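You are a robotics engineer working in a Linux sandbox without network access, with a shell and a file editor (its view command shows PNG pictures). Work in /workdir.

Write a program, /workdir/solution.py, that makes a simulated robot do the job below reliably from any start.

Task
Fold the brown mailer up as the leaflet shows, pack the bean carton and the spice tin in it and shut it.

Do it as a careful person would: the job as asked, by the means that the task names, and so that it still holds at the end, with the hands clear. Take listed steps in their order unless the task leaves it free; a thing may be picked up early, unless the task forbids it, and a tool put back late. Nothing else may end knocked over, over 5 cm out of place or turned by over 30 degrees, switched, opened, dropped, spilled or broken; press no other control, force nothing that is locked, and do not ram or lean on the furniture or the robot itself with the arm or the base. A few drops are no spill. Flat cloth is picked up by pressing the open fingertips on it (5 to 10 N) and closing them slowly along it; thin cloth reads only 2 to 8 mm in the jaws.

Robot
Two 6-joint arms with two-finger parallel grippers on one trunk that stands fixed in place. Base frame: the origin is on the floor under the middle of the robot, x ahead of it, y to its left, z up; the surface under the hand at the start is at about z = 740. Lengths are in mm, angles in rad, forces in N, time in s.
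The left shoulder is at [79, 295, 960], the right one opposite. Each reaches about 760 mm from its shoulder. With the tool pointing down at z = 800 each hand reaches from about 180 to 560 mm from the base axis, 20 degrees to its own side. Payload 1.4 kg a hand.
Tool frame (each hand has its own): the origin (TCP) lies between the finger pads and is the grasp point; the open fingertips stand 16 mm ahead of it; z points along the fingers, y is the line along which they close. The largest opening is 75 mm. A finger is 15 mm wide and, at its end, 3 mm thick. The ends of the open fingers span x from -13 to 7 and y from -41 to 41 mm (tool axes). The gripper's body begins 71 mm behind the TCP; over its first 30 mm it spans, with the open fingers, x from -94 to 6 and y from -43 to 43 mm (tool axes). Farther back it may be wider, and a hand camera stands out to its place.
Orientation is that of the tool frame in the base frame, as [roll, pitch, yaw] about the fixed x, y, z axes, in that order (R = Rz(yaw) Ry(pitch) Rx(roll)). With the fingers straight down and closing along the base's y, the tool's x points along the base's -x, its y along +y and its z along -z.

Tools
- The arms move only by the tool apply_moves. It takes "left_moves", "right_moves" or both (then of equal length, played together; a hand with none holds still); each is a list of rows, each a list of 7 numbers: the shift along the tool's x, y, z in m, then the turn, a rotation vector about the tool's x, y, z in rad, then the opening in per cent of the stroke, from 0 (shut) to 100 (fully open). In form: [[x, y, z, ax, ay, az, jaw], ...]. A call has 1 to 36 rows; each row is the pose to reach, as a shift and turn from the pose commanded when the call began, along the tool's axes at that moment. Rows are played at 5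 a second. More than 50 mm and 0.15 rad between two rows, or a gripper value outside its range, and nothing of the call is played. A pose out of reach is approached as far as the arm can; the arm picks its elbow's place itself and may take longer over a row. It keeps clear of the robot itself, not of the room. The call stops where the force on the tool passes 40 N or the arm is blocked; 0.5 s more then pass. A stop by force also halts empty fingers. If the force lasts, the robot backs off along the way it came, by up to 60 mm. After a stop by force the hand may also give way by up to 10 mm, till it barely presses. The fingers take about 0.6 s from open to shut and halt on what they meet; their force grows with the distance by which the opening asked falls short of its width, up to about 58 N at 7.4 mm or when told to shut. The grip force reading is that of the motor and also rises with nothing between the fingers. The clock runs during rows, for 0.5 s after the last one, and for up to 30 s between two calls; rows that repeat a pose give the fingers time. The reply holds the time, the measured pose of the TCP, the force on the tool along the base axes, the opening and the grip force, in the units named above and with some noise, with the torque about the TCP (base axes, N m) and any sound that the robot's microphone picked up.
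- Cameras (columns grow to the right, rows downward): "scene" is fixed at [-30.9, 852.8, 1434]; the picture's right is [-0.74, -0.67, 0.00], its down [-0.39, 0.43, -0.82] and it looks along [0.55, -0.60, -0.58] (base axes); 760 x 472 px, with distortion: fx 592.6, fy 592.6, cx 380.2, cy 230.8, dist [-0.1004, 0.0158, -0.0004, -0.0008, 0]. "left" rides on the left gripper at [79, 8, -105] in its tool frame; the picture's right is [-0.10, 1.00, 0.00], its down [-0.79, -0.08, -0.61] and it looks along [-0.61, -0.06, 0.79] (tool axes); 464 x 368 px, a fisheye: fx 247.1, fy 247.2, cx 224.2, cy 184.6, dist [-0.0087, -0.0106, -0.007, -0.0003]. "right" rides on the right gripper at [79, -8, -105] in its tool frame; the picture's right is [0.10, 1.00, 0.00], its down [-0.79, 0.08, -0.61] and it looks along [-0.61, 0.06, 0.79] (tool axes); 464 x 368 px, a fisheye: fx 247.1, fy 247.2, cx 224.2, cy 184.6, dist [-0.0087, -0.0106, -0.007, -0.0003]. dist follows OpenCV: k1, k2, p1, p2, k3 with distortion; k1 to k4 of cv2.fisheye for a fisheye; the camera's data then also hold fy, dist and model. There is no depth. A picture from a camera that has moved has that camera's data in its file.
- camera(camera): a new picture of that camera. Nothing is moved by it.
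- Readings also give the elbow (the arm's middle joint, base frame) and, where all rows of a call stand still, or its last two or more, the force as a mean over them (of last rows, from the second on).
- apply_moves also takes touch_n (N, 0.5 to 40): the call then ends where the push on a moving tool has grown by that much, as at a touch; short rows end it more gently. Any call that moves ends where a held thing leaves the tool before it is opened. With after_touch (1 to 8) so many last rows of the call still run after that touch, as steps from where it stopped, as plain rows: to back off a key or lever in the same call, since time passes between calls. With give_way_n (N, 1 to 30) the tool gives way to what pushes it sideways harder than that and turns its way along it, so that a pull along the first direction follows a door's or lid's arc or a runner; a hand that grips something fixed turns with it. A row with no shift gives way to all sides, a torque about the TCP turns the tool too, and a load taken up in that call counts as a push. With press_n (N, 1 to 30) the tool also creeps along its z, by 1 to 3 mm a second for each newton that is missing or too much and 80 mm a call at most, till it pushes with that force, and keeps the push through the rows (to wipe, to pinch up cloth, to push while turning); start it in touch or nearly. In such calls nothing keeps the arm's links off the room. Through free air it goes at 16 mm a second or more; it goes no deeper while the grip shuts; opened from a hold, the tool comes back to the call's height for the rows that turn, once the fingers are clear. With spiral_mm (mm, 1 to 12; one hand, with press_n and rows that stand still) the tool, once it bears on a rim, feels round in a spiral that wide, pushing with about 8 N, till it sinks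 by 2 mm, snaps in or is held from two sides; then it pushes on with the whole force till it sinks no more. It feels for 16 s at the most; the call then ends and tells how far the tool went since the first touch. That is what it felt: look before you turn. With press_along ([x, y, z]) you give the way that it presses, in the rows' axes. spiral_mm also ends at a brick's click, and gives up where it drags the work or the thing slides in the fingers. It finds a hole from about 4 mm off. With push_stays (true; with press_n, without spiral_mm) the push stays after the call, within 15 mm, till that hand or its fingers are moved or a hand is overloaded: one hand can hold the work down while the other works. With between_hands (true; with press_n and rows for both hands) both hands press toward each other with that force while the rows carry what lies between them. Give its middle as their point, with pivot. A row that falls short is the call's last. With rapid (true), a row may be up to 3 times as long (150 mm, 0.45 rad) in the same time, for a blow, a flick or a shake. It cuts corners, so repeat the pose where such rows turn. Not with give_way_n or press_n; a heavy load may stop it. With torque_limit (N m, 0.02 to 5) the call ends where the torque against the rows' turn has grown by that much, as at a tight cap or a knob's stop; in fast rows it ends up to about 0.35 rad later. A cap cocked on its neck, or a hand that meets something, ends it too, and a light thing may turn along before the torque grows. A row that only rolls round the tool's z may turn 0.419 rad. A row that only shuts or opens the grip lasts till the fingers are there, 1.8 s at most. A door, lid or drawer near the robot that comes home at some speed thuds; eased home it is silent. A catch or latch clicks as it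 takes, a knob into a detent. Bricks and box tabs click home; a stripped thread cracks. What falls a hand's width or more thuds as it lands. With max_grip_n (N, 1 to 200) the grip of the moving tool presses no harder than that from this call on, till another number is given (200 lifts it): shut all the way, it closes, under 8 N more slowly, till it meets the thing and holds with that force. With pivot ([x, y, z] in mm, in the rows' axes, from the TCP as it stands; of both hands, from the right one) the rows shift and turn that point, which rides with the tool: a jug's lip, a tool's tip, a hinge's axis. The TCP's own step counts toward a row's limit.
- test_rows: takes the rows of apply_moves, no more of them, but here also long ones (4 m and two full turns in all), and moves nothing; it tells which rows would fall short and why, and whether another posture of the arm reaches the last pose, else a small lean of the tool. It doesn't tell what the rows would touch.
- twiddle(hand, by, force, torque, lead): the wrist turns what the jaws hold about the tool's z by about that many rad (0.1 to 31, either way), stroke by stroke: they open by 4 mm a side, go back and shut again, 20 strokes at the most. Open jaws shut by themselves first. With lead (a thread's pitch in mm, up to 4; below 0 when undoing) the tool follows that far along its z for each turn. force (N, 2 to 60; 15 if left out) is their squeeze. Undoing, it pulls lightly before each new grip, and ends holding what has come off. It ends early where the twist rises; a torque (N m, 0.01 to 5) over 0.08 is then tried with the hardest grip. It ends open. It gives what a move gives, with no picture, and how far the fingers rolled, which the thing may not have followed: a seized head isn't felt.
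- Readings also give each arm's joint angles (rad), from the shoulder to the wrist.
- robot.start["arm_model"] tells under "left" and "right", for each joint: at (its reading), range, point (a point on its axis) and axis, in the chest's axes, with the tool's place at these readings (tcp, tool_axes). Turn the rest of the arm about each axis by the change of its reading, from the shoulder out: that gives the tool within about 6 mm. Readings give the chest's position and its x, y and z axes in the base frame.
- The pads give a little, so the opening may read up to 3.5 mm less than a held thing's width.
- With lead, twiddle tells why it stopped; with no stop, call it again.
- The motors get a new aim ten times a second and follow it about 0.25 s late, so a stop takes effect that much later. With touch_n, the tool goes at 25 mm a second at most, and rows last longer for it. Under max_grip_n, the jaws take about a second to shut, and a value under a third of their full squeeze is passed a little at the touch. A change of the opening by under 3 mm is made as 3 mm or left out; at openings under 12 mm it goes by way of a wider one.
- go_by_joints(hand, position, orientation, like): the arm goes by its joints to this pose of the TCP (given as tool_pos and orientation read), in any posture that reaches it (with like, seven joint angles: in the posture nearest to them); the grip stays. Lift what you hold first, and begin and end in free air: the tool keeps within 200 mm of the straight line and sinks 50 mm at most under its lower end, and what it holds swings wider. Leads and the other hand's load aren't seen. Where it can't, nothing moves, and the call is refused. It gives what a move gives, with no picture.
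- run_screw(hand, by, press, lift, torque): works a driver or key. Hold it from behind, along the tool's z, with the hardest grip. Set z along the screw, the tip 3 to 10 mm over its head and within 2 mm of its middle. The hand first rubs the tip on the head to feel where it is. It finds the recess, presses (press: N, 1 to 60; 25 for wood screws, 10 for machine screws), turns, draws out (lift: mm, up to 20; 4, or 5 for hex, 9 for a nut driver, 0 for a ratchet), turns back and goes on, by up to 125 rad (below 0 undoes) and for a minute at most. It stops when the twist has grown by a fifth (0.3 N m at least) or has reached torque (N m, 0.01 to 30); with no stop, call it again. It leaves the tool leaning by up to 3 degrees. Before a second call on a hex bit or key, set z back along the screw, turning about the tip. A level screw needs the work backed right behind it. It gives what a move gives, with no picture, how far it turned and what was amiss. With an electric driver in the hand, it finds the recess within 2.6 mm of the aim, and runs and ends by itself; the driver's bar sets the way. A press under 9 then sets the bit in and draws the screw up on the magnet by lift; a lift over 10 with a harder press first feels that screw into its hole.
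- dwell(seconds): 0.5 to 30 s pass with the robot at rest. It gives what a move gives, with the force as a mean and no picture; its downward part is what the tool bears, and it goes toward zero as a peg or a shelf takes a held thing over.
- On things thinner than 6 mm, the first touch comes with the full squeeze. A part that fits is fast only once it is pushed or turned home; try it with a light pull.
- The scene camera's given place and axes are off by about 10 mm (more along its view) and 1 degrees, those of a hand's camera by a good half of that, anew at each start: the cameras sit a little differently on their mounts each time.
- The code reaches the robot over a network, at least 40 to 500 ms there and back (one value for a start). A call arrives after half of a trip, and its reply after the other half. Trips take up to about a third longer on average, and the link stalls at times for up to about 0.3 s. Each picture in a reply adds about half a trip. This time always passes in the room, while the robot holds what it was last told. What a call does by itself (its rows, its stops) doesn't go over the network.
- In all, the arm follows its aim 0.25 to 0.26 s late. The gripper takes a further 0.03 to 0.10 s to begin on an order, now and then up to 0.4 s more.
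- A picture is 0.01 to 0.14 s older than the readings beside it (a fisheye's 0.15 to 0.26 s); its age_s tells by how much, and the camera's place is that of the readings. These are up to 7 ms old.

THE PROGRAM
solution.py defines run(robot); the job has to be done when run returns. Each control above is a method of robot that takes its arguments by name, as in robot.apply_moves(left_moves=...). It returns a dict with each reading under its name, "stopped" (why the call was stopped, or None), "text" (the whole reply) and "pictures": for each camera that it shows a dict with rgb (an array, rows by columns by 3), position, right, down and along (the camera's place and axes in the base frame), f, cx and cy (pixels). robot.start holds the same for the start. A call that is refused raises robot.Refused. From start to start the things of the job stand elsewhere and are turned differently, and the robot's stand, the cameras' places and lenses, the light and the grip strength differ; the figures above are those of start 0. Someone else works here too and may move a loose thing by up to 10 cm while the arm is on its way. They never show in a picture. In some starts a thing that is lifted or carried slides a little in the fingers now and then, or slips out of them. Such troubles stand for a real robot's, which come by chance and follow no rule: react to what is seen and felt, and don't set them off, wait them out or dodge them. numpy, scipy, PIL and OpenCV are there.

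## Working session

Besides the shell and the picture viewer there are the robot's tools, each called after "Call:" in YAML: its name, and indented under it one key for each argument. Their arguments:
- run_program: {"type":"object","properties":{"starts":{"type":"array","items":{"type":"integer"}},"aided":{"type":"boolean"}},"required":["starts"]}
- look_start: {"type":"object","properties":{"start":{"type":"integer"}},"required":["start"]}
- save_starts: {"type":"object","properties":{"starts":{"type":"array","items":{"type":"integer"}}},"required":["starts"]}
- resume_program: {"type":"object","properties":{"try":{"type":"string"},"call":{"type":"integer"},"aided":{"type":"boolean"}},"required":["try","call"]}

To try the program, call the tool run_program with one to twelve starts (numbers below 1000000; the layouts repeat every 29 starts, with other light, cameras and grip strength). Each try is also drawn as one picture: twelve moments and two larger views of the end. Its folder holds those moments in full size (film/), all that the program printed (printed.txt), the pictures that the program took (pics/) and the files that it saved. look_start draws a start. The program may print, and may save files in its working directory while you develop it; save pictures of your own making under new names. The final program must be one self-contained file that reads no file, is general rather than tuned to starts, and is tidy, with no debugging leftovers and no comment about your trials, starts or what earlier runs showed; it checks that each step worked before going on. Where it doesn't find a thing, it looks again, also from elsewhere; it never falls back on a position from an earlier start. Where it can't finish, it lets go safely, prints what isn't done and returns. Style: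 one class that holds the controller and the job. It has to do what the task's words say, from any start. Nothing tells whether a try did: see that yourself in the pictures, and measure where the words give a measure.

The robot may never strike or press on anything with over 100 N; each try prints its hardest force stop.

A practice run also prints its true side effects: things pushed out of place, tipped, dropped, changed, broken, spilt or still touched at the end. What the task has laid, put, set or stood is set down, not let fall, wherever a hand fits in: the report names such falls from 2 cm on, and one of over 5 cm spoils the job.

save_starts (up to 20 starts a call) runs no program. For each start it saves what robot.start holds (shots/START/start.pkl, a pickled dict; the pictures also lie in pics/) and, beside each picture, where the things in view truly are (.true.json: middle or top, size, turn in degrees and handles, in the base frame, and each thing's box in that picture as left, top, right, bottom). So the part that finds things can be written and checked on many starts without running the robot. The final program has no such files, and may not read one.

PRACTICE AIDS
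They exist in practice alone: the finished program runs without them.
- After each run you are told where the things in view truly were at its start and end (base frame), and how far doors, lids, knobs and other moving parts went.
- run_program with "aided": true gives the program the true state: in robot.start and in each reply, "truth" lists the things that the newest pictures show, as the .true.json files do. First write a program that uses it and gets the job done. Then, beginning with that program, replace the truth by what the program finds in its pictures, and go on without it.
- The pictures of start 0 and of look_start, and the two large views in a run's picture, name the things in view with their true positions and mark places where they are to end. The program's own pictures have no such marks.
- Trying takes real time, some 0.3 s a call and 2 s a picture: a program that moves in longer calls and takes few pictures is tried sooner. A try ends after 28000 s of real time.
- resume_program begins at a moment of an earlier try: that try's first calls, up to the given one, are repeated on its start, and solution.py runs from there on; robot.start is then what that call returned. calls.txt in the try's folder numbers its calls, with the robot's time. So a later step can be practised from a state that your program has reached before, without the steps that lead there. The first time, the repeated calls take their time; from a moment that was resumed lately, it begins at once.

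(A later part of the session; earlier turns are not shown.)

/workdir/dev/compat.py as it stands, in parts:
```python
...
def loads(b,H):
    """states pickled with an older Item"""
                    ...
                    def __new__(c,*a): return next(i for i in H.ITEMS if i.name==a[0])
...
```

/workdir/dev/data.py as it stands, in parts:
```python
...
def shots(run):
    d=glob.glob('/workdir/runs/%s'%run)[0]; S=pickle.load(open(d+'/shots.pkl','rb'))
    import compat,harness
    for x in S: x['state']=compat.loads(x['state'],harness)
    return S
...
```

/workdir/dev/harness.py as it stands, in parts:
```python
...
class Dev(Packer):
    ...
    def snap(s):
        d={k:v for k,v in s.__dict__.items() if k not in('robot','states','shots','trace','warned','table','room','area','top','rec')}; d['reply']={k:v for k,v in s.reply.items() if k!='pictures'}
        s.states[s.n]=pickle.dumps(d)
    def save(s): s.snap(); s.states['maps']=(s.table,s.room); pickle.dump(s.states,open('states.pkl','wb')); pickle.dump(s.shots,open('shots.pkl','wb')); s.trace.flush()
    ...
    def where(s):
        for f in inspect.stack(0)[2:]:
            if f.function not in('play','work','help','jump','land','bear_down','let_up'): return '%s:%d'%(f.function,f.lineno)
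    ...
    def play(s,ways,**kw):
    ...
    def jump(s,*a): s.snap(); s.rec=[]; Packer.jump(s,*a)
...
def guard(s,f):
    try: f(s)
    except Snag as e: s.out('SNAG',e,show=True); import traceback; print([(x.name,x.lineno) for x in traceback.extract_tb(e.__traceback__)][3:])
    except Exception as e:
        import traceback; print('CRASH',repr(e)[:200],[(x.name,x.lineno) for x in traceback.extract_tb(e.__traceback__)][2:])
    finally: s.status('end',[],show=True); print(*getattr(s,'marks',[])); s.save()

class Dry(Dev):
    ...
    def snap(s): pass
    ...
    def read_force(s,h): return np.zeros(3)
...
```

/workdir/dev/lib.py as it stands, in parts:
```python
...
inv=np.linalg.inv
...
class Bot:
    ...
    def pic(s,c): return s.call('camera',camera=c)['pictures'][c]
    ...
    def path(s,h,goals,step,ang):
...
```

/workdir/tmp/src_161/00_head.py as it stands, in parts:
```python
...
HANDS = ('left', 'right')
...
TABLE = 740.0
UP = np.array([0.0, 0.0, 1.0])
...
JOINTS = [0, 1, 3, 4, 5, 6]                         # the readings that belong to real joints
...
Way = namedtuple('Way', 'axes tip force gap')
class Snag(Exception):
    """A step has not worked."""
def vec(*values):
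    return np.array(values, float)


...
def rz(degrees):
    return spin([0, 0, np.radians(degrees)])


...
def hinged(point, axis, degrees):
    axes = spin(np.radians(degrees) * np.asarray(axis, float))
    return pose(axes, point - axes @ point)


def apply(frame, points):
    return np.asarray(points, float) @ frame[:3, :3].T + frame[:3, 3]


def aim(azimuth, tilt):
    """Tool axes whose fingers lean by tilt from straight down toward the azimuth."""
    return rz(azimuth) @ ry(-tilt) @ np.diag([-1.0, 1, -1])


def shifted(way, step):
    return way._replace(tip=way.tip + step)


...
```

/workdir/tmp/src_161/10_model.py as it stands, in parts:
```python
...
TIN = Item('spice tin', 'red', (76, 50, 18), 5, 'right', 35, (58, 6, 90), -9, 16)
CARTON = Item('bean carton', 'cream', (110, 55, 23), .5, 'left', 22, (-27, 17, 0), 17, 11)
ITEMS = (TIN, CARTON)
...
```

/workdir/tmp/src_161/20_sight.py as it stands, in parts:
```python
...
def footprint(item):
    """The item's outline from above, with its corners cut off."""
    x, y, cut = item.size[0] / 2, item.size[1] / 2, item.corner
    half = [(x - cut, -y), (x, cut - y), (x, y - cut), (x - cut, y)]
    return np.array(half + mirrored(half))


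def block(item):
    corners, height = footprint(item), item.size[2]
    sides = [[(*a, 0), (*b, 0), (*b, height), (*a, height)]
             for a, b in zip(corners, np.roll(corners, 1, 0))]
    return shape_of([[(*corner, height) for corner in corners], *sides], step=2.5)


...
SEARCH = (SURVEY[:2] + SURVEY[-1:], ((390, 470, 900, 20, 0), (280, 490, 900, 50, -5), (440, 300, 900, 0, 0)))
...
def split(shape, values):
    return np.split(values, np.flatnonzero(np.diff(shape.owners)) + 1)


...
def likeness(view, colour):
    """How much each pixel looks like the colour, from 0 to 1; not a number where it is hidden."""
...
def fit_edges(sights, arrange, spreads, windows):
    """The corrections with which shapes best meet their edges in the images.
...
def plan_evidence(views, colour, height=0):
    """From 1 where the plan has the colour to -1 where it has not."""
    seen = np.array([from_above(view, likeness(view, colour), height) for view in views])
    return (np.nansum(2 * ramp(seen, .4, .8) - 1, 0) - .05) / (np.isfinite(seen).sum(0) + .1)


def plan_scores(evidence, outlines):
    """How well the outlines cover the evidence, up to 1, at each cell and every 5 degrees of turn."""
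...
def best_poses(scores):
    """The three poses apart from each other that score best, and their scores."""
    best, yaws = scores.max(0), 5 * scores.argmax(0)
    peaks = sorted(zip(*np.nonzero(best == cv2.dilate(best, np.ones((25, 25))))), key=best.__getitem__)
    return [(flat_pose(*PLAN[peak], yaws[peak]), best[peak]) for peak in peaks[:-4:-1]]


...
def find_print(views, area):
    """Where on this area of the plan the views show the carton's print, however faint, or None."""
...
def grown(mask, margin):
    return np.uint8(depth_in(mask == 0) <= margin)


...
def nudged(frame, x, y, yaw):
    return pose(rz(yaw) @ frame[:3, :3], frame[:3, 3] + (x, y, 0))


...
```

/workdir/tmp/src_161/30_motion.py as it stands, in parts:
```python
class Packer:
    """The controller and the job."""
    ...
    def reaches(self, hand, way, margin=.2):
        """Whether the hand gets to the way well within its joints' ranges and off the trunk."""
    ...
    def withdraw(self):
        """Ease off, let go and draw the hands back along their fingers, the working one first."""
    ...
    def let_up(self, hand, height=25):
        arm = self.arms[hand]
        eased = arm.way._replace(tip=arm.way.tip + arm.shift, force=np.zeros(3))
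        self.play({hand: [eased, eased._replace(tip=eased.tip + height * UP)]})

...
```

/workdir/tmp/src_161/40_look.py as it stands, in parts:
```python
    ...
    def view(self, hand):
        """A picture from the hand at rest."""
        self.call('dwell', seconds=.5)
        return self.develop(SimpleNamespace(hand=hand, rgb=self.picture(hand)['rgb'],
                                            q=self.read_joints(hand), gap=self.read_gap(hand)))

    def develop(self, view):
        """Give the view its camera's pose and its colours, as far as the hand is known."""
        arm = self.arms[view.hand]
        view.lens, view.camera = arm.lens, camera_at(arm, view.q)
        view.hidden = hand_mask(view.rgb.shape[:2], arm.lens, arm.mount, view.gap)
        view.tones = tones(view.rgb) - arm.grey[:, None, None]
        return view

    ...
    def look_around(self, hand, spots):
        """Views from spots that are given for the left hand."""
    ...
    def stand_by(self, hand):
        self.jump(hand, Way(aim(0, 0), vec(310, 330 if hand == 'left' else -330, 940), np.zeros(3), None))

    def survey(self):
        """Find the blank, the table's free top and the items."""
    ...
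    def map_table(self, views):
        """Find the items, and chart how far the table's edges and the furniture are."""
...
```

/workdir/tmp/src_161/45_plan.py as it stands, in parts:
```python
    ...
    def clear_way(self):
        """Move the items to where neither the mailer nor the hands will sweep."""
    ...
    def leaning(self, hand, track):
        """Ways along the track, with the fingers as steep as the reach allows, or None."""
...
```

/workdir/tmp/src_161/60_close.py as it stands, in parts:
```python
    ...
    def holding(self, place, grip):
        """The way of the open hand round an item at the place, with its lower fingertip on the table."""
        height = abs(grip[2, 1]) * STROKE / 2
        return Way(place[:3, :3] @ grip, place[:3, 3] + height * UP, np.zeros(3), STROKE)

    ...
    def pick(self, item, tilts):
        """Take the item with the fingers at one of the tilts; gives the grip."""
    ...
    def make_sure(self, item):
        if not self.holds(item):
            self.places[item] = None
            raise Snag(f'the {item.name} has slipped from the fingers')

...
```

```bash
cd /workdir && for f in 128_start4 132_start5 133_start30 139_start100 139_start104 150_start121; do echo "## $f"; grep -n "SNAG.*slipped" -B4 runs/$f/trace.txt | cut -c1-150 ; done; sed -n 760,830p runs/161_start174/calls.txt | awk '{printf "%s:%s:%s ", $1,$2,substr($4,1,3)}'; ls runs/161_start174/pics/*.png | xargs -n1 basename | awk -F_ '$1>700' | sort -n | tr '\n' ' '
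```

```text
## 128_start4
36-[70] pick:1346 r(306 321 5.1) F(-0 1 -1) g49.4/17 | 
37-[71] pick:1347 r(306 321 25.6) F(0 1 -1) g50.0/0 | 
38-  [72] ['stopped in row 1 (right hand): the held thing left the tool; the commanded pose is now the measured one']
39-[73] set_down:1360 r(379 396 24.2) F(-1 -3 1) | 
40:SNAG the spice tin has slipped from the fingers lay_out:1517 clear_way:1078 park:1090 set_down:1361 make_sure:1356
## 132_start5
73-[128] pick:1345 r(192 450 4.5) F(-0 1 -1) g49.6/17 | 
74-[129] pick:1346 r(191 450 23.7) F(1 1 -2) g49.6/17 | 
75-  [130] ['stopped in row 7 (right hand): the held thing left the tool; the commanded pose is now the measured one']
76-[131] set_down:1359 r(-58 410 24.9) F(5 -3 1) | 
77:SNAG the spice tin has slipped from the fingers lay_out:1524 clear_way:1067 park:1079 set_down:1360 make_sure:1355
## 133_start30
38-[73] grasp:1491 l(-76 375 4.6) F(-0 0 -1) g54.2/14 | 
39-[74] grasp:1492 l(-77 375 24.2) F(1 -0 -3) g54.2/14 | 
40-  [75] ['stopped in row 8 (left hand): the held thing left the tool; the commanded pose is now the measured one']
41-[75] set_down:1506 l(-175 566 26.7) F(-0 -1 -0) g42.7/0 | 
42:SNAG the bean carton has slipped from the fingers lay_out:1683 clear_way:1192 park:1204 set_down:1507 make_sure:1502
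## 139_start100
51-[95] grasp:1576 l(181 -285 3.3) F(-1 -0 -1) g54.1/14 | 
52-[96] grasp:1577 l(182 -285 23.8) F(-0 0 -3) g54.1/14 | 
53-  [97] ['stopped in row 8 (left hand): the held thing left the tool; the commanded pose is now the measured one']
54-[98] set_down:1591 l(153 -423 25.0) F(4 4 -0) g12.8/0 | 
55:SNAG the bean carton has slipped from the fingers lay_out:1771 clear_way:1239 park:1251 set_down:1592 make_sure:1587
## 139_start104
587-[742] grasp:1577 r(549 67 24.1) F(1 -0 -3) g49.8/15 | 
588-[743] pack:1874 r(550 68 70.4) F(2 2 -1) g49.8/15 | 
589-  [744] ['heard: thud', 'stopped in row 22 (right hand): the held thing left the tool; the commanded pose is now the measured one']
590-[745] stow:1613 r(202 -32 130.8) F(0 1 -1) g15.8/0 | 
591:SNAG the spice tin has slipped from the fingers pack:1875 stow:1614 make_sure:1587
## 150_start121
568-[732] grasp:1578 r(519 90 23.0) F(0 1 -2) g50.1/0 | 
569-  [733] ['stopped in row 1 (right hand): the held thing left the tool; the commanded pose is now the measured one']
570-[734] pack:1892 r(523 90 69.9) F(1 1 -0) g12.2/0 | 
571-[735] stow:1614 r(199 -30 129.8) F(-1 3 -0) | 
572:SNAG the spice tin has slipped from the fingers pack:1893 stow:1615 make_sure:1588
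760:1506.6:app 761:1508.2:app 762:1509.9:app 763:1511.6:app 764:1515.1:app 765:1516.4:app 766:1517.7:dwe 767:1518.1:cam 768:1520.9:app 769:1522.2:app 770:1523.5:dwe 771:1523.9:cam 772:1528.4:app 773:1531.9:app 774:1533.1:app 775:1534.5:dwe 776:1534.8:cam 777:1537.5:app 778:1538.8:app 779:1540.1:dwe 780:1540.4:cam 781:1545.9:app 782:1547.3:dwe 783:1547.7:cam 784:1549.7:app 785:1551.0:dwe 786:1551.4:cam 787:1555.5:app 788:1557.0:dwe 789:1557.4:cam 790:1561.0:app 791:1563.0:app 792:1566.7:app 793:1568.2:app 794:1569.6:dwe 795:1569.9:cam 796:1573.9:app 797:1575.2:dwe 798:1575.6:cam 799:1577.4:app 800:1578.7:dwe 801:1579.1:cam 802:1583.1:app 803:1584.5:dwe 804:1584.8:cam 805:1588.5:app 806:1592.9:app 807:1594.3:app 808:1595.7:dwe 809:1596.1:cam 810:1598.0:app 811:1599.2:app 812:1601.1:app 813:1602.1:app 814:1603.5:app 815:1604.9:app 816:1605.9:app 817:1611.6:app 818:1613.1:app 819:1615.1:app 820:1616.3:app 821:1619.6:app 822:1620.9:dwe 823:1621.3:cam 824:1623.2:app 825:1624.5:dwe 826:1624.8:cam 827:1628.9:app 828:1630.2:dwe 829:1630.6:cam 830:1634.3:app 724_left.png 728_left.png 733_right.png 737_right.png 740_right.png 743_right.png 746_right.png 753_right.png 756_right.png 759_right.png 762_right.png 767_right.png 782_right.png 785_right.png 788_right.png 793_left.png 796_left.png 799_left.png 803_right.png 806_right.png 809_right.png 813_left.png 816_left.png 819_left.png 829_left.png 834_left.png 839_right.png 843_right.png 846_right.png 849_right.png 852_right.png 858_right.png 861_right.png 864_right.png 867_right.png 872_right.png 887_right.png 890_right.png 893_right.png 897_left.png 900_left.png 903_left.png 907_right.png 910_right.png 913_right.png 917_left.png 921_left.png 924_left.png 934_left.png 938_left.png 943_right.png 947_right.png 950_right.png 953_right.png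 956_right.png 962_right.png 965_right.png 968_right.png 972_right.png 977_right.png 991_right.png 994_right.png 997_right.png 1001_left.png 1004_left.png 1007_left.png 1011_right.png 1014_right.png 1017_right.png 1022_left.png 1025_left.png 1028_left.png 1038_left.png 1042_left.png 1047_right.png 1051_right.png 1054_right.png 1057_right.png 1060_right.png 1066_right.png 1069_right.png 1072_right.png 1076_right.png 1081_right.png 1095_right.png 1098_right.png 1101_right.png 1105_left.png 1108_left.png 1111_left.png 1115_right.png 1118_right.png 1121_right.png 1125_left.png 1129_left.png 1132_left.png 1142_left.png 1146_left.png 1151_right.png 1155_right.png 
```

```bash
cd /workdir && cat > dev/stand.py <<'EOF'
"""dev only: stand an item on its end, or on its long side"""
from harness import *
def stand(s,item,side,spots):
    h=item.hand
    grip=s.pick(item,(44,40,36)); place=s.places[item]
    tilt=np.degrees(np.arccos(-grip[2,2])); print('tilt',tilt)
    s.play({h:[shifted(s.holding(place,grip),90*UP)._replace(gap=0)]})
    for x,y in spots:
        for az in np.random.RandomState(int(abs(place[0,3]))).permutation(np.arange(0,360,20)):
            w=Way(aim(az,tilt-90),vec(x,y,TABLE+item.size[0]/2),np.zeros(3),0)
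            if all(s.reaches(h,shifted(w,z*UP),.1) for z in (0,60)) and s.reaches(h,shifted(w,-70*w.axes[:,2]),.1): break
        else: continue
        break
    else: raise Snag('no way')
    w=shifted(w,6*rz(az)[:,0])
    s.jump(h,shifted(w,60*UP),60); s.make_sure(item)
    for z in range(20,-16,-3):
        s.play({h:[shifted(w,z*UP)]},step=6,hold=1)
        if s.read_force(h)[2]>6: break
    w=shifted(w,(z+2)*UP); s.play({h:[w._replace(gap=75)]},hold=3,max_grip_n=200); s.play({h:[shifted(w,-70*w.axes[:,2])._replace(gap=75)]},step=12)
    s.places[item]=None; s.pic('scene'); t=s.truth[item.name]; print(t)
    if side:
        d=rz(az)[:,1]; top=vec(*t['centre'][:2],TABLE+item.size[0]-12)
        if d@(vec(430,0,0)-top)>0: d=-d
        ways=s.leaning(h,np.linspace(top-55*d,top+.35*item.size[1]*d,3))
        s.jump(h,shifted(ways[0],50*UP)); s.play({h:ways},step=5,hold=3); s.let_up(h,70); s.pic('scene'); print(s.truth[item.name])
    s.stand_by(h)
EOF
cat > solution.py <<'EOF'
import sys; sys.path.insert(0,'/workdir/dev')
from stand import *
def job(s):
    s.survey(); s.clear_way()
    for item,sg in ((TIN,-1),(CARTON,1)):
        p=s.places[item][:2,3]
        try: stand(s,item,True,[p,(p[0]-40,p[1]),(380,sg*400),(340,sg*400)])
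        except Snag as e: print('snag',e); s.withdraw()
    s.snap(); print('ready',s.n)
    for spots,hand in product(SEARCH,HANDS): s.look_around(hand,spots)
def run(robot): guard(Dev(robot), job)
EOF
```

```text
(no output)
```

Call:
run_program:
  starts: [3,24]
  aided: true

```text
start 3: the program ran to its end; ended at 331 s after 206 calls; force stops 0; side effects: none; picture: runs/162_start3/film.png
truly, at the start (base frame, mm): brown mailer middle [452.0, -4.0, 741.0], turned -64.0 degrees; bean carton middle [418.0, 373.0, 751.0], turned 166.0 degrees; brown mailer inside top [455.0, -2.0, 743.0], turned -64.0 degrees; spice tin middle [515.0, -398.0, 749.0], turned -27.0 degrees; brown mailer front wall middle [366.0, -46.0, 741.0], turned to 0.0 degrees (shut 90.0, open 0.0); brown mailer right front ear middle [423.0, -160.0, 741.0], turned to -0.0 degrees (shut 90.0, open 0.0); brown mailer left front ear middle [311.0, 70.0, 741.0], turned to -0.0 degrees (shut 90.0, open 0.0); brown mailer left wall top middle [376.0, 153.0, 741.0], turned to 0.0 degrees (shut 90.0, open 0.0); brown mailer left inner wall middle [360.0, 186.0, 741.0], turned to 0.0 degrees (shut 90.0, open 0.0); brown mailer left outer wall middle [392.0, 120.0, 741.0], turned to 0.0 degrees (shut 90.0, open 0.0); brown mailer left back ear middle [481.0, 152.0, 741.0], turned to 0.0 degrees (shut 90.0, open 0.0); brown mailer right outer wall middle [512.0, -128.0, 741.0], turned to 0.0 degrees (shut 90.0, open 0.0); brown mailer right wall top middle [528.0, -161.0, 741.0], turned to 0.0 degrees (shut 90.0, open 0.0); brown mailer right inner wall middle [544.0, -195.0, 741.0], turned to 0.0 degrees (shut 90.0, open 0.0); brown mailer back wall middle [538.0,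 38.0, 741.0], turned to -0.0 degrees (shut 90.0, open 0.0); brown mailer left lid wing middle [572.0, 184.0, 741.0], turned to 0.0 degrees (shut 90.0, open 0.0)
truly, at the end (base frame, mm): brown mailer middle [452.0, -4.0, 741.0], turned -64.0 degrees; bean carton middle [609.0, 392.0, 795.0], turned 167.0 degrees; brown mailer inside top [455.0, -2.0, 743.0], turned -64.0 degrees; spice tin middle [608.0, -408.0, 778.0], turned 165.0 degrees; brown mailer left inner wall middle [360.0, 186.0, 741.0], turned to 0.0 degrees (shut 90.0, open 0.0); brown mailer left wall top middle [376.0, 153.0, 741.0], turned to 0.0 degrees (shut 90.0, open 0.0); brown mailer right front ear middle [423.0, -160.0, 741.0], turned to -0.0 degrees (shut 90.0, open 0.0); brown mailer left outer wall middle [392.0, 120.0, 741.0], turned to 0.0 degrees (shut 90.0, open 0.0); brown mailer left back ear middle [481.0, 152.0, 741.0], turned to 0.0 degrees (shut 90.0, open 0.0); brown mailer left front ear middle [311.0, 70.0, 741.0], turned to -0.0 degrees (shut 90.0, open 0.0); brown mailer right inner wall middle [544.0, -195.0, 741.0], turned to 0.0 degrees (shut 90.0, open 0.0); brown mailer right wall top middle [528.0, -161.0, 741.0], turned to 0.0 degrees (shut 90.0, open 0.0); brown mailer right outer wall middle [512.0, -128.0, 741.0], turned to 0.0 degrees (shut 90.0, open 0.0); brown mailer front wall middle [366.0, -46.0, 741.0], turned to 0.0 degrees (shut 90.0, open 0.0); brown mailer left lid wing middle [572.0, 184.0, 741.0], turned to 0.0 degrees (shut 90.0, open 0.0); brown mailer back wall middle [538.0, 38.0, 741.0], turned to -0.0 degrees (shut 90.0, open 0.0)
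truly, parts that move: brown mailer front wall turns from 90 (shut) to 0 (open) degrees: 0 at the start, 0 to 0 on the way, 0 at the end; brown mailer right front ear turns from 90 (shut) to 0 (open) degrees: -0 at the start, -0 to -0 on the way, -0 at the end; brown mailer left front ear turns from 90 (shut) to 0 (open) degrees: -0 at the start, -0 to -0 on the way, -0 at the end; brown mailer left wall top turns from 90 (shut) to 0 (open) degrees: 0 at the start, 0 to 0 on the way, 0 at the end; brown mailer left inner wall turns from 90 (shut) to 0 (open) degrees: 0 at the start, 0 to 0 on the way, 0 at the end; brown mailer left outer wall turns from 90 (shut) to 0 (open) degrees: 0 at the start, 0 to 0 on the way, 0 at the end; brown mailer left back ear turns from 90 (shut) to 0 (open) degrees: 0 at the start, 0 to 0 on the way, 0 at the end; brown mailer right outer wall turns from 90 (shut) to 0 (open) degrees: 0 at the start, 0 to 0 on the way, 0 at the end
tilt 44.0
{'name': 'spice tin', 'centre': [555.0, -410.0, 778.0], 'size': [76.0, 50.0, 18.0], 'yaw': -80.0, 'tilt': 90, 'foot_top_z': [740.0, 816.0]}
{'name': 'spice tin', 'centre': [608.0, -408.0, 778.0], 'size': [76.0, 50.0, 18.0], 'yaw': 165.0, 'tilt': 90, 'foot_top_z': [740.0, 816.0]}
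tilt 44.0
{'name': 'bean carton', 'centre': [551.0, 403.0, 795.0], 'size': [110.0, 55.0, 23.0], 'yaw': 180.0, 'tilt': 90, 'foot_top_z': [740.0, 850.0]}
{'name': 'bean carton', 'centre': [609.0, 392.0, 795.0], 'size': [110.0, 55.0, 23.0], 'yaw': 167.0, 'tilt': 90, 'foot_top_z': [740.0, 850.0]}
ready 166
[206] end | 452 -4 741 -64

start 24: the program ran to its end; ended at 415 s after 209 calls; force stops 0; side effects: none; picture: runs/162_start24/film.png
truly, at the start (base frame, mm): brown mailer middle [532.0, 112.0, 741.0], turned 139.0 degrees; bean carton middle [433.0, 423.0, 751.0], turned -39.0 degrees; brown mailer inside top [529.0, 109.0, 743.0], turned 139.0 degrees; spice tin middle [399.0, -410.0, 749.0], turned -153.0 degrees; brown mailer right inner wall middle [371.0, 249.0, 741.0], turned to 0.0 degrees (shut 90.0, open 0.0); brown mailer right wall top middle [399.0, 225.0, 741.0], turned to 0.0 degrees (shut 90.0, open 0.0); brown mailer right outer wall middle [427.0, 201.0, 741.0], turned to 0.0 degrees (shut 90.0, open 0.0); brown mailer right back ear middle [374.0, 123.0, 741.0], turned to 0.0 degrees (shut 90.0, open 0.0); brown mailer right lid wing middle [319.0, 44.0, 741.0], turned to 0.0 degrees (shut 90.0, open 0.0); brown mailer right front ear middle [496.0, 266.0, 741.0], turned to -0.0 degrees (shut 90.0, open 0.0); brown mailer back wall middle [470.0, 39.0, 741.0], turned to -0.0 degrees (shut 90.0, open 0.0); brown mailer lid middle [409.0, -32.0, 741.0], turned to -0.0 degrees (shut 90.0, open 0.0); brown mailer front wall middle [594.0, 184.0, 741.0], turned to 0.0 degrees (shut 90.0, open 0.0); brown mailer tuck flap middle [350.0, -101.0, 741.0], turned to -0.0 degrees (shut 90.0, open 0.0); brown mailer left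 back ear middle [568.0, -43.0, 741.0], turned to 0.0 degrees (shut 90.0, open 0.0); brown mailer left outer wall middle [636.0, 22.0, 741.0], turned to 0.0 degrees (shut 90.0, open 0.0)
truly, at the end (base frame, mm): brown mailer middle [532.0, 112.0, 741.0], turned 139.0 degrees; bean carton middle [455.0, 514.0, 795.0], turned -135.0 degrees; brown mailer inside top [529.0, 109.0, 743.0], turned 139.0 degrees; spice tin middle [562.0, -467.0, 778.0], turned 171.0 degrees; brown mailer right inner wall middle [371.0, 249.0, 741.0], turned to 0.0 degrees (shut 90.0, open 0.0); brown mailer right wall top middle [399.0, 225.0, 741.0], turned to 0.0 degrees (shut 90.0, open 0.0); brown mailer right outer wall middle [427.0, 201.0, 741.0], turned to 0.0 degrees (shut 90.0, open 0.0); brown mailer right front ear middle [496.0, 266.0, 741.0], turned to -0.0 degrees (shut 90.0, open 0.0); brown mailer right back ear middle [374.0, 123.0, 741.0], turned to 0.0 degrees (shut 90.0, open 0.0); brown mailer tuck flap middle [350.0, -101.0, 741.0], turned to -0.0 degrees (shut 90.0, open 0.0); brown mailer right lid wing middle [319.0, 44.0, 741.0], turned to 0.0 degrees (shut 90.0, open 0.0); brown mailer left lid wing middle [498.0, -109.0, 741.0], turned to 0.0 degrees (shut 90.0, open 0.0); brown mailer front wall middle [594.0, 184.0, 741.0], turned to 0.0 degrees (shut 90.0, open 0.0); brown mailer lid middle [409.0, -32.0, 741.0], turned to -0.0 degrees (shut 90.0, open 0.0); brown mailer back wall middle [470.0, 39.0, 741.0], turned to -0.0 degrees (shut 90.0, open 0.0); brown mailer left back ear middle [568.0, -43.0, 741.0], turned to 0.0 degrees (shut 90.0, open 0.0)
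truly, parts that move: brown mailer right inner wall turns from 90 (shut) to 0 (open) degrees: 0 at the start, 0 to 0 on the way, 0 at the end; brown mailer right wall top turns from 90 (shut) to 0 (open) degrees: 0 at the start, 0 to 0 on the way, 0 at the end; brown mailer right outer wall turns from 90 (shut) to 0 (open) degrees: 0 at the start, 0 to 0 on the way, 0 at the end; brown mailer right back ear turns from 90 (shut) to 0 (open) degrees: 0 at the start, 0 to 0 on the way, 0 at the end; brown mailer right lid wing turns from 90 (shut) to 0 (open) degrees: 0 at the start, 0 to 0 on the way, 0 at the end; brown mailer right front ear turns from 90 (shut) to 0 (open) degrees: -0 at the start, -0 to -0 on the way, -0 at the end; brown mailer back wall turns from 90 (shut) to 0 (open) degrees: -0 at the start, -0 to -0 on the way, -0 at the end; brown mailer lid turns from 90 (shut) to 0 (open) degrees: -0 at the start, -0 to -0 on the way, -0 at the end
tilt 44.0
{'name': 'spice tin', 'centre': [533.0, -435.0, 778.0], 'size': [76.0, 50.0, 18.0], 'yaw': 60.0, 'tilt': 90, 'foot_top_z': [740.0, 816.0]}
{'name': 'spice tin', 'centre': [562.0, -467.0, 778.0], 'size': [76.0, 50.0, 18.0], 'yaw': 171.0, 'tilt': 90, 'foot_top_z': [740.0, 816.0]}
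tilt 44.0
{'name': 'bean carton', 'centre': [424.0, 481.0, 795.0], 'size': [110.0, 55.0, 23.0], 'yaw': -153.0, 'tilt': 90, 'foot_top_z': [740.0, 850.0]}
{'name': 'bean carton', 'centre': [455.0, 514.0, 795.0], 'size': [110.0, 55.0, 23.0], 'yaw': -135.0, 'tilt': 90, 'foot_top_z': [740.0, 850.0]}
ready 169
[209] end | 532 112 741 139
```

```bash
cd /workdir && cat >> dev/stand.py <<'EOF'
def to_side(s,item,d):
    """arc push on an item that stands on end, along the unit vector d"""
    h=item.hand; t=s.truth[item.name]; L,W,H=item.size; c=vec(*t['centre'][:2],TABLE)
    p=c-(W/2+1)*d+(L-16)*UP; piv=c+W/2*d
    track=np.array([p-25*d]+[apply(hinged(piv,np.cross(UP,d),a),p)+a/9*UP for a in range(0,46,5)])
    ways=s.leaning(h,track)
    s.jump(h,shifted(ways[0],50*UP)); s.play({h:ways},step=5,hold=3); s.let_up(h,70); s.pic('scene'); print(s.truth[item.name])
    s.stand_by(h)
EOF
python3 - <<'EOF'
import re
for r in ('162_start3','162_start24'):
    print(open(f'/workdir/runs/{r}/trace.txt').read().count('\n'))
EOF
grep -n "stand:" runs/162_start3/trace.txt | cut -c1-120 | head -40
```

```text
115
116
57:[114] stand:7 r(422 -88 88.4) F(-1 0 -2) g49.7/15 | 
58:[115] stand:16 r(412 -90 95.6) F(-1 -3 -1) g49.7/15 | 
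59:[116] stand:18 r(411 -89 54.9) F(0 -4 1) g49.7/15 | 
60:[117] stand:18 r(411 -89 52.7) F(-1 -3 0) g49.7/15 | 
61:[118] stand:18 r(412 -90 49.6) F(-0 -2 1) g49.7/15 | 
62:[119] stand:18 r(412 -90 46.6) F(-1 -4 -0) g49.7/15 | 
63:[120] stand:18 r(412 -89 44.6) F(-1 -3 1) g49.7/15 | 
64:[121] stand:18 r(412 -87 41.4) F(-1 -3 1) g49.7/15 | 
65:[122] stand:18 r(413 -87 40.3) F(-0 -0 0) g49.7/15 | 
66:[123] stand:18 r(413 -86 38.2) F(-1 -4 2) g49.7/15 | 
67:[124] stand:18 r(415 -87 38.0) F(-1 -3 3) g49.7/15 | 
68:[125] stand:18 r(415 -88 37.4) F(-1 -1 5) g49.7/15 | 
69:[126] stand:18 r(416 -88 37.1) F(-2 -0 5) g49.7/16 | 
70:[127] stand:18 r(416 -88 37.0) F(-2 -0 5) g49.7/15 | 
71:[128] stand:20 r(415 -88 32.2) F(-0 -2 -0) g74.7/0 | 
72:[129] stand:20 r(366 -76 80.2) F(0 3 -2) g74.7/0 | 
73:[131] stand:26 r(394 -139 114.1) F(2 1 0) | 
74:[132] stand:26 r(414 -67 64.7) F(-3 -5 1) | 
75:[133] stand:26 r(415 -65 133.5) F(-2 -3 -1) | 
86:[152] stand:7 l(-338 271 89.1) F(-1 0 -3) g54.2/12 | 
87:[153] stand:16 l(-325 269 110.3) F(-0 -1 -0) g54.2/11 | 
88:[154] stand:18 l(-326 269 72.5) F(0 -1 1) g54.2/12 | 
89:[155] stand:18 l(-327 270 72.5) F(-2 -4 3) g54.2/12 | 
90:[156] stand:18 l(-328 271 72.4) F(-0 -3 4) g54.2/12 | 
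91:[157] stand:18 l(-329 272 71.7) F(1 -2 5) g54.2/12 | 
92:[158] stand:18 l(-330 272 71.2) F(-0 -3 6) g54.2/11 | 
93:[159] stand:20 l(-328 272 67.4) F(1 1 -1) g75.1/0 | 
94:[160] stand:20 l(-288 241 116.5) F(0 0 -2) g75.1/0 | 
95:[162] stand:26 l(-352 223 148.6) F(1 3 0) | 
96:[163] stand:26 l(-308 283 96.6) F(-1 -0 2) | 
97:[164] stand:26 l(-307 285 166.5) F(-1 -4 -1) | 
```

```bash
cd /workdir && python3 - <<'EOF'
from PIL import Image
import glob,os
ims=[]
for r,n in (('162_start3',166),('162_start24',169)):
    fs=sorted([f for f in glob.glob(f'runs/{r}/pics/*.png') if int(os.path.basename(f).split('_')[0])>n and 'scene' not in f])
    ims+=[fs[i] for i in (1,2,4,5,7,10)]
W=Image.new('RGB',(464*3,368*4))
for i,f in enumerate(ims): W.paste(Image.open(f),(464*(i%3),368*(i//3)))
W.save('tmp/stand.png')
EOF
```

```text
(no output)
```

View /workdir/tmp/stand.png

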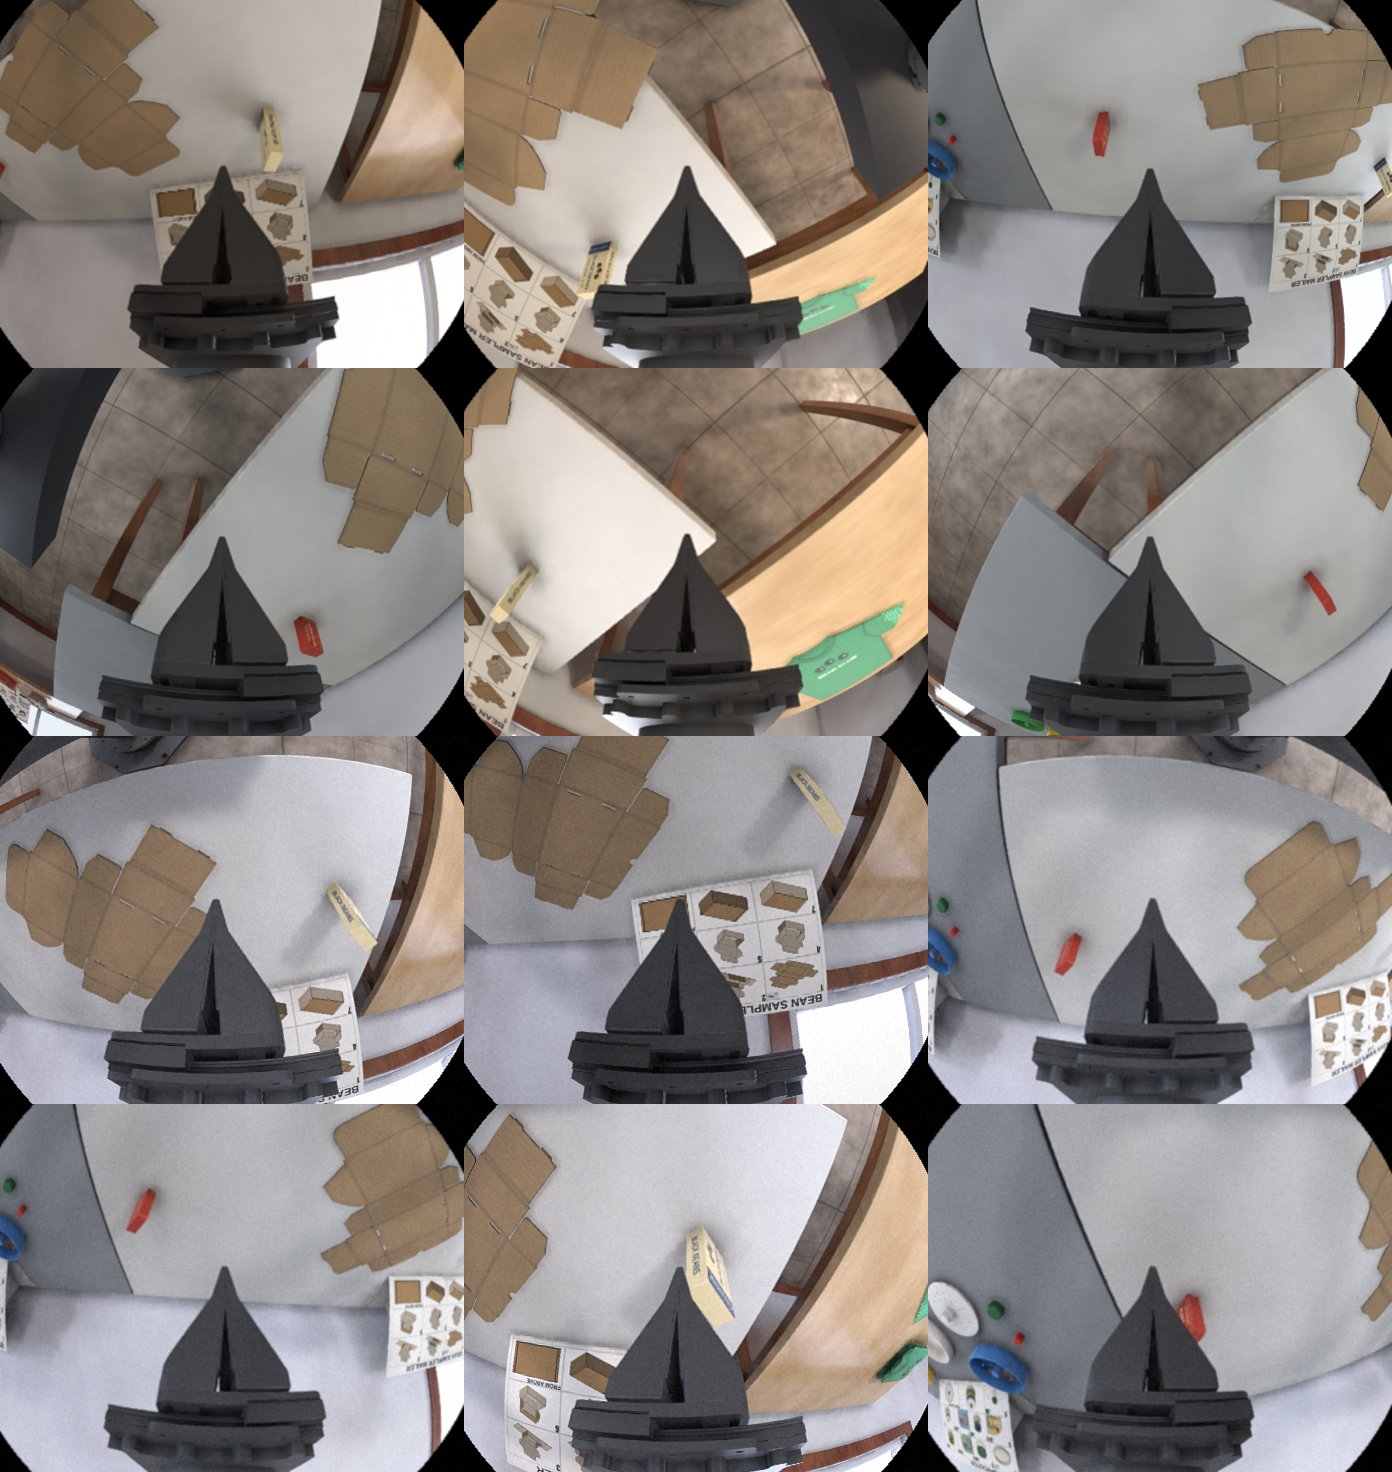

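```bash
cd /workdir && ls -t dev | head -30; grep -ln "shots.pkl" dev/*.py | head; ls -t dev/*.py | head -8 | xargs wc -l
```

```text
stand.py
__pycache__
cev3.py
cev2.py
harness.py
edit.py
ncc.py
cev.py
cset.py
last.py
lint.py
smoke.py
data.py
compat.py
insp.py
trk.py
rel.py
env.py
ed.py
ops.py
box.py
lib.py
bot3.py
bot2.py
coll.py
spheres.npy
cal.py
vis.py
mont.py
dev/cev3.py
dev/cset.py
dev/data.py
dev/harness.py
   35 dev/stand.py
   31 dev/cev3.py
   16 dev/cev2.py
  175 dev/harness.py
    4 dev/edit.py
   59 dev/ncc.py
   38 dev/cev.py
   24 dev/cset.py
  382 total
```

```bash
cd /workdir && cat dev/data.py dev/cev3.py; nproc
```

```text
import glob,pickle
def shots(run):
    d=glob.glob('/workdir/runs/%s'%run)[0]; S=pickle.load(open(d+'/shots.pkl','rb'))
    import compat,harness
    for x in S: x['state']=compat.loads(x['state'],harness)
    return S
def offline(S,i=0):
    """a Dry controller with the state of shot i, and the views of all shots"""
    import harness as H, numpy as np
    s=H.Dry.__new__(H.Dry); s.__dict__.update(S[i]['state']); s.tag=''
    for a in s.arms.values():
        if not hasattr(a,'grey'): a.grey=np.zeros(3)
        if not hasattr(a,'lens'): p=S[0]['pic']; a.offset=np.zeros(3); a.lens=np.r_[p['f'],p['cx'],p['cy'],p['dist']]
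    return s
def view_of(s,x):
    import harness as H, numpy as np
    r=x['state']['reply']; h=x['cam']
    return s.develop(H.SimpleNamespace(hand=h,rgb=x['pic']['rgb'],q=np.array(r[h+'_joint angles'])[H.JOINTS],gap=r[h+'_finger_gap']))
import sys; sys.path.insert(0,'/workdir/dev')
from harness import *
import harness,compat
def one(d):
    try: S=pickle.load(open(d,'rb')); ST=pickle.load(open(d.replace('shots','states'),'rb'))
    except Exception: return
    if len(S)<25 or S[0]['n']>10: return
    def mkview(s,x):
        r=compat.loads(x['state'],harness)['reply']; h=x['cam']
        return s.develop(SimpleNamespace(hand=h,rgb=x['pic']['rgb'],q=np.array(r[h+'_joint angles'])[JOINTS],gap=r[h+'_finger_gap']))
    n=min(k for k in ST if k!='maps' and k>S[17]['n'] and 'toff' in compat.loads(ST[k],harness))
    s=Packer.__new__(Packer); s.__dict__.update(compat.loads(ST[n],harness)); old=dict(s.places)
    s.map_table([mkview(s,x) for x in S[:18]]); o=d.split('/')[-2]
    for it in ITEMS:
        t=S[17]['truth'].get(it.name); p=s.places[it]
        if t: t=s.toff@flat_pose(*t['centre'][:2],t['yaw']); o+=' none' if p is None else ' (%.0f %.1f)'%(norm((p-t)[:2,3]),abs(wrap(2*(yaw_of(p)-yaw_of(t))))/2)
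    res={}
    for k,x in enumerate(S):
        if 'track' in x:
            s.__dict__.update(compat.loads(x['state'],harness))
            if s.stage not in (12,13,14,11): continue
            V=[mkview(s,y) for y in S[k-3:k+1]]; b=s.toff@tbox(x['truth'])
            for it,c,size in SIGNS:
                inside=norm(np.array(x['truth'][it.name]['centre'][:2])-x['truth']['brown mailer']['centre'][:2])<90
                res.setdefault((c,inside),[]).append(max(shown_inside(c,v,b) for v in V))
    return o+' | '+' '.join('%s %s/%s'%(c,'%.0f'%max(res.get((c,False),[-1])),'%.0f'%min(res.get((c,True),[-1]))) for _,c,_ in SIGNS)
if __name__=='__main__':
    import multiprocessing as mp
    cv2.setNumThreads(1)
    for r in mp.Pool(2).map(one,sorted(glob.glob('/workdir/runs/1[3-9]*_*/shots.pkl'))[-44:]):
        if r: print(r)
2
```

```bash
cd /workdir/tmp && cat > ../dev/sev.py <<'EOF'
import sys; sys.path.insert(0,'/workdir/dev')
from harness import *
import harness,compat
def load(d,last=12):
    d=glob.glob('/workdir/runs/%s'%d)[0]; S=pickle.load(open(d+'/shots.pkl','rb')); ST=pickle.load(open(d+'/states.pkl','rb'))
    S=[x for x in S if x['cam']!='scene'][-last:]
    s=Packer.__new__(Packer); s.__dict__.update(compat.loads(S[-1]['state'],harness)); s.table,s.room=ST['maps']; s.top=grown(s.table,35); s.area=s.room>-130
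    V=[]
    for x in S:
        r=compat.loads(x['state'],harness)['reply']; h=x['cam']
        V.append(s.develop(SimpleNamespace(hand=h,rgb=x['pic']['rgb'],q=np.array(r[h+'_joint angles'])[JOINTS],gap=r[h+'_finger_gap'])))
    return s,V,S[-1]['truth']
def stances(item):
    length, width, height = item.size
    return [item]+[item._replace(size=size, corner=.5) for size in ((length, height, width), (width, height, length))]
def cands(item,views,area):
    def arrange(change):
        return [(view.lens, [inv(view.camera) @ nudged(place, *change)]) for view in views]
    evidence = np.min([plan_evidence(views, item.colour, share*item.size[2]) for share in (.15,.5,.85)],0)
    sights = [(likeness(view, item.colour), block(item)) for view in views]
    for place, score in best_poses(plan_scores(np.where(area,evidence,-1), [footprint(item)])):
        change, agreed = fit_edges(sights, arrange, vec(10, 10, 10), (12, 8, 4, 3))
        yield score,agreed,nudged(place,*change)
if __name__=='__main__':
  import time
  for d in sys.argv[1:]:
    s,V,T=load(d)
    for it in ITEMS:
        t=T[it.name]; c=apply(s.toff,t['centre']); print(d,it.name,c,t.get('foot_top_z'))
        for name,views in (('own3',[v for v in V[:6] if v.hand==it.hand]),('own6',[v for v in V if v.hand==it.hand]),('all',V)):
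            t0=time.time()
            print('  ',name,' | '.join(' '.join('%.2f/%.2f@%.0f'%(a,b,norm((p[:3,3]-c)[:2])) for a,b,p in list(cands(st,views,s.top))[:2]) for st in stances(it)),'%.0fs'%(time.time()-t0), find_print(views,s.area) is not None if it==CARTON else '')
EOF
python3 ../dev/sev.py 162_start3 162_start24
```

```text
162_start3 spice tin [ 607. -407.  778.] [740.0, 816.0]
   own3 0.39/0.11@24 0.13/0.00@976 | 0.83/0.56@17 0.14/0.00@733 | 0.88/0.71@3 0.15/0.00@719 2s 
   own6 0.37/0.20@21 0.13/0.00@976 | 0.67/0.46@16 0.14/0.00@733 | 0.86/0.59@2 0.15/0.00@719 2s 
   all 0.35/0.18@21 0.11/0.12@148 | 0.60/0.41@16 0.10/0.00@1007 | 0.82/0.59@2 0.08/0.00@1013 4s 
162_start3 bean carton [606. 393. 795.] [740.0, 850.0]
   own3 0.55/0.37@100 0.21/0.53@302 | 0.71/0.49@52 0.31/0.57@290 | 0.70/0.75@1 0.47/0.29@93 2s False
   own6 0.34/0.22@29 0.31/0.25@92 | 0.52/0.49@27 0.41/0.34@291 | 0.68/0.75@4 0.33/0.27@51 2s False
   all 0.30/0.21@126 0.24/0.10@41 | 0.47/0.37@28 0.41/0.34@291 | 0.42/0.66@4 0.33/0.04@237 4s False
162_start24 spice tin [ 564. -465.  778.] [740.0, 816.0]
   own3 0.46/0.10@17 0.13/0.00@746 | 0.87/0.51@11 0.14/0.00@740 | 0.89/0.74@15 0.14/0.00@726 1s 
   own6 0.44/0.16@18 0.13/0.00@746 | 0.77/0.46@13 0.14/0.00@740 | 0.86/0.65@5 0.14/0.00@726 2s 
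   all 0.45/0.16@18 0.05/0.00@739 | 0.77/0.46@13 0.08/0.00@1104 | 0.86/0.65@5 0.05/0.00@362 2s 
162_start24 bean carton [449. 515. 795.] [740.0, 850.0]
   own3 0.38/0.25@103 0.13/0.20@679 | 0.54/0.37@34 0.21/0.42@238 | 0.50/0.72@3 0.20/0.43@236 1s False
   own6 0.29/0.20@32 0.13/0.20@679 | 0.43/0.37@29 0.20/0.47@240 | 0.50/0.73@1 0.20/0.42@235 2s False
   all 0.29/0.20@32 0.10/0.44@255 | 0.43/0.37@29 0.20/0.47@240 | 0.50/0.73@1 0.20/0.42@235 3s False
```

```bash
cd /workdir/tmp && cat > ../dev/sneg.py <<'EOF'
from sev import *
def one(d):
    try: S=pickle.load(open(d,'rb')); ST=pickle.load(open(d.replace('shots','states'),'rb'))
    except Exception: return
    if len(S)<20 or S[0]['n']>10: return
    def mkview(s,x):
        r=compat.loads(x['state'],harness)['reply']; h=x['cam']
        return s.develop(SimpleNamespace(hand=h,rgb=x['pic']['rgb'],q=np.array(r[h+'_joint angles'])[JOINTS],gap=r[h+'_finger_gap']))
    n=min(k for k in ST if k!='maps' and k>S[17]['n'] and 'toff' in compat.loads(ST[k],harness))
    s=Packer.__new__(Packer); s.__dict__.update(compat.loads(ST[n],harness))
    V=[mkview(s,x) for x in S[:18]]; s.map_table(V); o=d.split('/')[-2]
    for it in ITEMS:
        t=S[17]['truth'].get(it.name)
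        if not t: continue
        c=apply(s.toff,t['centre']); k=9*(it.hand=='right'); views=[V[k],V[k+1],V[k+8]]
        R=[[(a+b if min(a,b)>.33 else 0,norm((p[:3,3]-c)[:2])) for a,b,p in cands(st,views,s.top)] for st in stances(it)]
        o+=' | %s near '%it.name[-3:]+' '.join('%.2f'%max([v for v,e in r if e<70]+[0]) for r in R)+' far '+' '.join('%.2f'%max([v for v,e in r if e>=70]+[0]) for r in R)
    return o
if __name__=='__main__':
    import multiprocessing as mp
    cv2.setNumThreads(1)
    for r in mp.Pool(2).map(one,sorted(glob.glob('/workdir/runs/1[3-5]*_*/shots.pkl'))[-50:]):
        if r: print(r)
EOF
PYTHONPATH=/workdir/dev OMP_NUM_THREADS=1 timeout 560 python3 ../dev/sneg.py
```

```text
Traceback (most recent call last):
  File "/workdir/tmp/../dev/sneg.py", line 1, in <module>
    from sev import *
  File "/workdir/dev/sev.py", line 2, in <module>
    from harness import *
  File "/workdir/dev/harness.py", line 5, in <module>
    exec(compile(SRC,'sol.py','exec')); del run
    ~~~~^^^^^^^^^^^^^^^^^^^^^^^^^^^^^^
  File "sol.py", line 14, in <module>
    import cv2
ModuleNotFoundError: No module named 'cv2'
```

```bash
cd /workdir/tmp && OMP_NUM_THREADS=1 timeout 560 python3 ../dev/sneg.py
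```

```text
137_start61 | tin near 1.56 0.00 0.00 far 0.00 0.00 0.00 | ton near 0.00 0.00 0.00 far 0.00 0.00 0.00
137_start64 | tin near 1.62 0.99 0.00 far 0.00 0.00 0.00 | ton near 1.46 0.00 0.00 far 0.00 0.81 0.00
137_start67 | tin near 1.63 0.00 0.00 far 0.00 0.00 0.00 | ton near 1.39 0.00 0.00 far 0.00 0.00 0.00
137_start68 | tin near 1.42 0.00 0.00 far 0.00 0.00 0.00 | ton near 1.13 0.00 0.00 far 0.00 0.70 0.00
137_start69 | tin near 1.52 1.07 1.09 far 0.00 0.00 0.00 | ton near 1.26 0.00 0.00 far 0.00 0.93 0.94
137_start73 | tin near 1.63 0.00 0.94 far 0.00 0.00 0.00 | ton near 1.64 0.00 0.00 far 0.00 0.00 0.00
137_start74 | tin near 1.57 0.00 0.00 far 0.00 0.00 0.00 | ton near 1.53 0.00 0.00 far 0.00 0.00 0.00
137_start76 | tin near 1.45 0.00 0.00 far 0.00 0.00 0.00 | ton near 1.26 0.00 0.94 far 0.00 0.00 0.00
137_start77 | tin near 1.56 0.00 0.00 far 0.00 0.00 0.00 | ton near 1.40 0.00 0.00 far 0.00 0.00 0.00
137_start78 | tin near 1.53 0.00 0.00 far 0.00 0.00 0.00 | ton near 1.44 0.84 0.00 far 0.00 0.00 0.00
139_start100 | tin near 1.56 0.00 0.00 far 0.00 0.00 0.00 | ton near 1.39 0.00 0.00 far 0.00 0.00 0.00
139_start104 | tin near 1.67 1.21 0.00 far 0.00 0.00 0.00 | ton near 1.50 0.00 0.00 far 0.00 0.00 0.00
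139_start110 | tin near 1.56 0.00 0.00 far 0.00 0.00 0.00 | ton near 1.41 0.00 0.00 far 0.00 0.00 0.00
150_start121 | tin near 1.62 1.19 1.11 far 0.00 0.00 0.00 | ton near 1.46 0.00 0.00 far 0.77 0.00 0.00
150_start123 | tin near 1.55 1.06 0.00 far 0.00 0.00 0.00 | ton near 1.30 0.00 0.76 far 0.00 0.00 0.00
150_start124 | tin near 1.77 1.04 0.00 far 0.00 0.00 0.00 | ton near 1.12 0.00 0.83 far 0.00 0.00 0.00
150_start126 | tin near 1.39 0.00 0.00 far 0.00 0.00 0.00 | ton near 1.31 0.00 0.00 far 0.00 0.00 0.00
150_start127 | tin near 1.62 1.06 0.98 far 0.00 0.00 0.00 | ton near 1.19 0.00 0.00 far 0.00 0.87 0.71
150_start130 | tin near 1.53 0.00 0.00 far 0.00 0.00 0.00 | ton near 1.38 0.00 0.00 far 0.00 0.00 0.00
153_start127 | tin near 1.65 1.04 0.94 far 0.00 0.00 0.00 | ton near 1.19 0.00 0.00 far 0.00 0.83 0.68
153_start133 | tin near 1.56 1.17 0.00 far 0.00 0.00 0.00 | ton near 1.47 0.00 0.00 far 0.00 0.00 0.00
153_start134 | tin near 1.45 0.00 0.00 far 0.00 0.00 0.00 | ton near 1.24 0.00 0.89 far 0.00 0.00 0.00
153_start142 | tin near 1.59 0.00 0.00 far 0.00 0.00 0.00 | ton near 1.42 0.87 0.00 far 0.88 1.14 1.04
153_start143 | tin near 1.44 1.04 0.00 far 0.00 0.00 0.00 | ton near 1.47 0.00 0.00 far 0.00 0.00 0.00
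157_start144 | tin near 1.62 0.00 0.00 far 0.00 0.00 0.00 | ton near 1.40 0.00 0.00 far 0.00 0.00 0.00
157_start145 | tin near 1.65 0.79 0.00 far 0.00 0.00 0.00 | ton near 1.32 0.72 0.00 far 0.00 0.00 0.00
157_start146 | tin near 1.70 1.24 0.00 far 0.00 0.00 0.00 | ton near 1.38 0.00 0.00 far 0.00 0.00 0.00
157_start147 | tin near 1.56 0.93 0.00 far 0.00 0.00 0.00 | ton near 1.28 0.00 0.00 far 0.00 0.00 0.00
157_start148 | tin near 1.55 0.00 0.00 far 0.00 0.00 0.00 | ton near 1.13 0.00 0.00 far 0.00 0.00 0.00
157_start149 | tin near 1.26 0.00 0.00 far 0.00 0.00 0.00 | ton near 1.44 0.00 0.00 far 1.00 0.00 0.00
157_start150 | tin near 1.58 1.17 0.00 far 0.00 0.00 0.00 | ton near 1.52 0.00 0.00 far 0.00 0.00 0.00
157_start151 | tin near 1.62 1.01 0.00 far 0.00 0.92 1.04 | ton near 1.51 0.00 0.00 far 0.00 0.00 0.00
157_start152 | tin near 1.52 1.04 0.00 far 0.00 0.00 0.00 | ton near 1.31 0.00 0.78 far 0.00 0.71 0.00
157_start153 | tin near 1.71 1.09 0.00 far 0.00 0.00 0.00 | ton near 1.34 0.96 0.00 far 0.00 0.00 0.00
157_start154 | tin near 1.64 0.92 0.00 far 0.00 0.00 0.00 | ton near 1.43 0.77 0.00 far 0.00 0.00 0.00
157_start155 | tin near 1.42 0.00 0.00 far 0.00 0.00 0.00 | ton near 1.12 0.00 0.00 far 0.00 0.00 0.00
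159_start158 | tin near 1.47 0.98 0.00 far 0.00 0.00 0.00 | ton near 1.45 0.00 0.00 far 0.00 0.00 0.00
```

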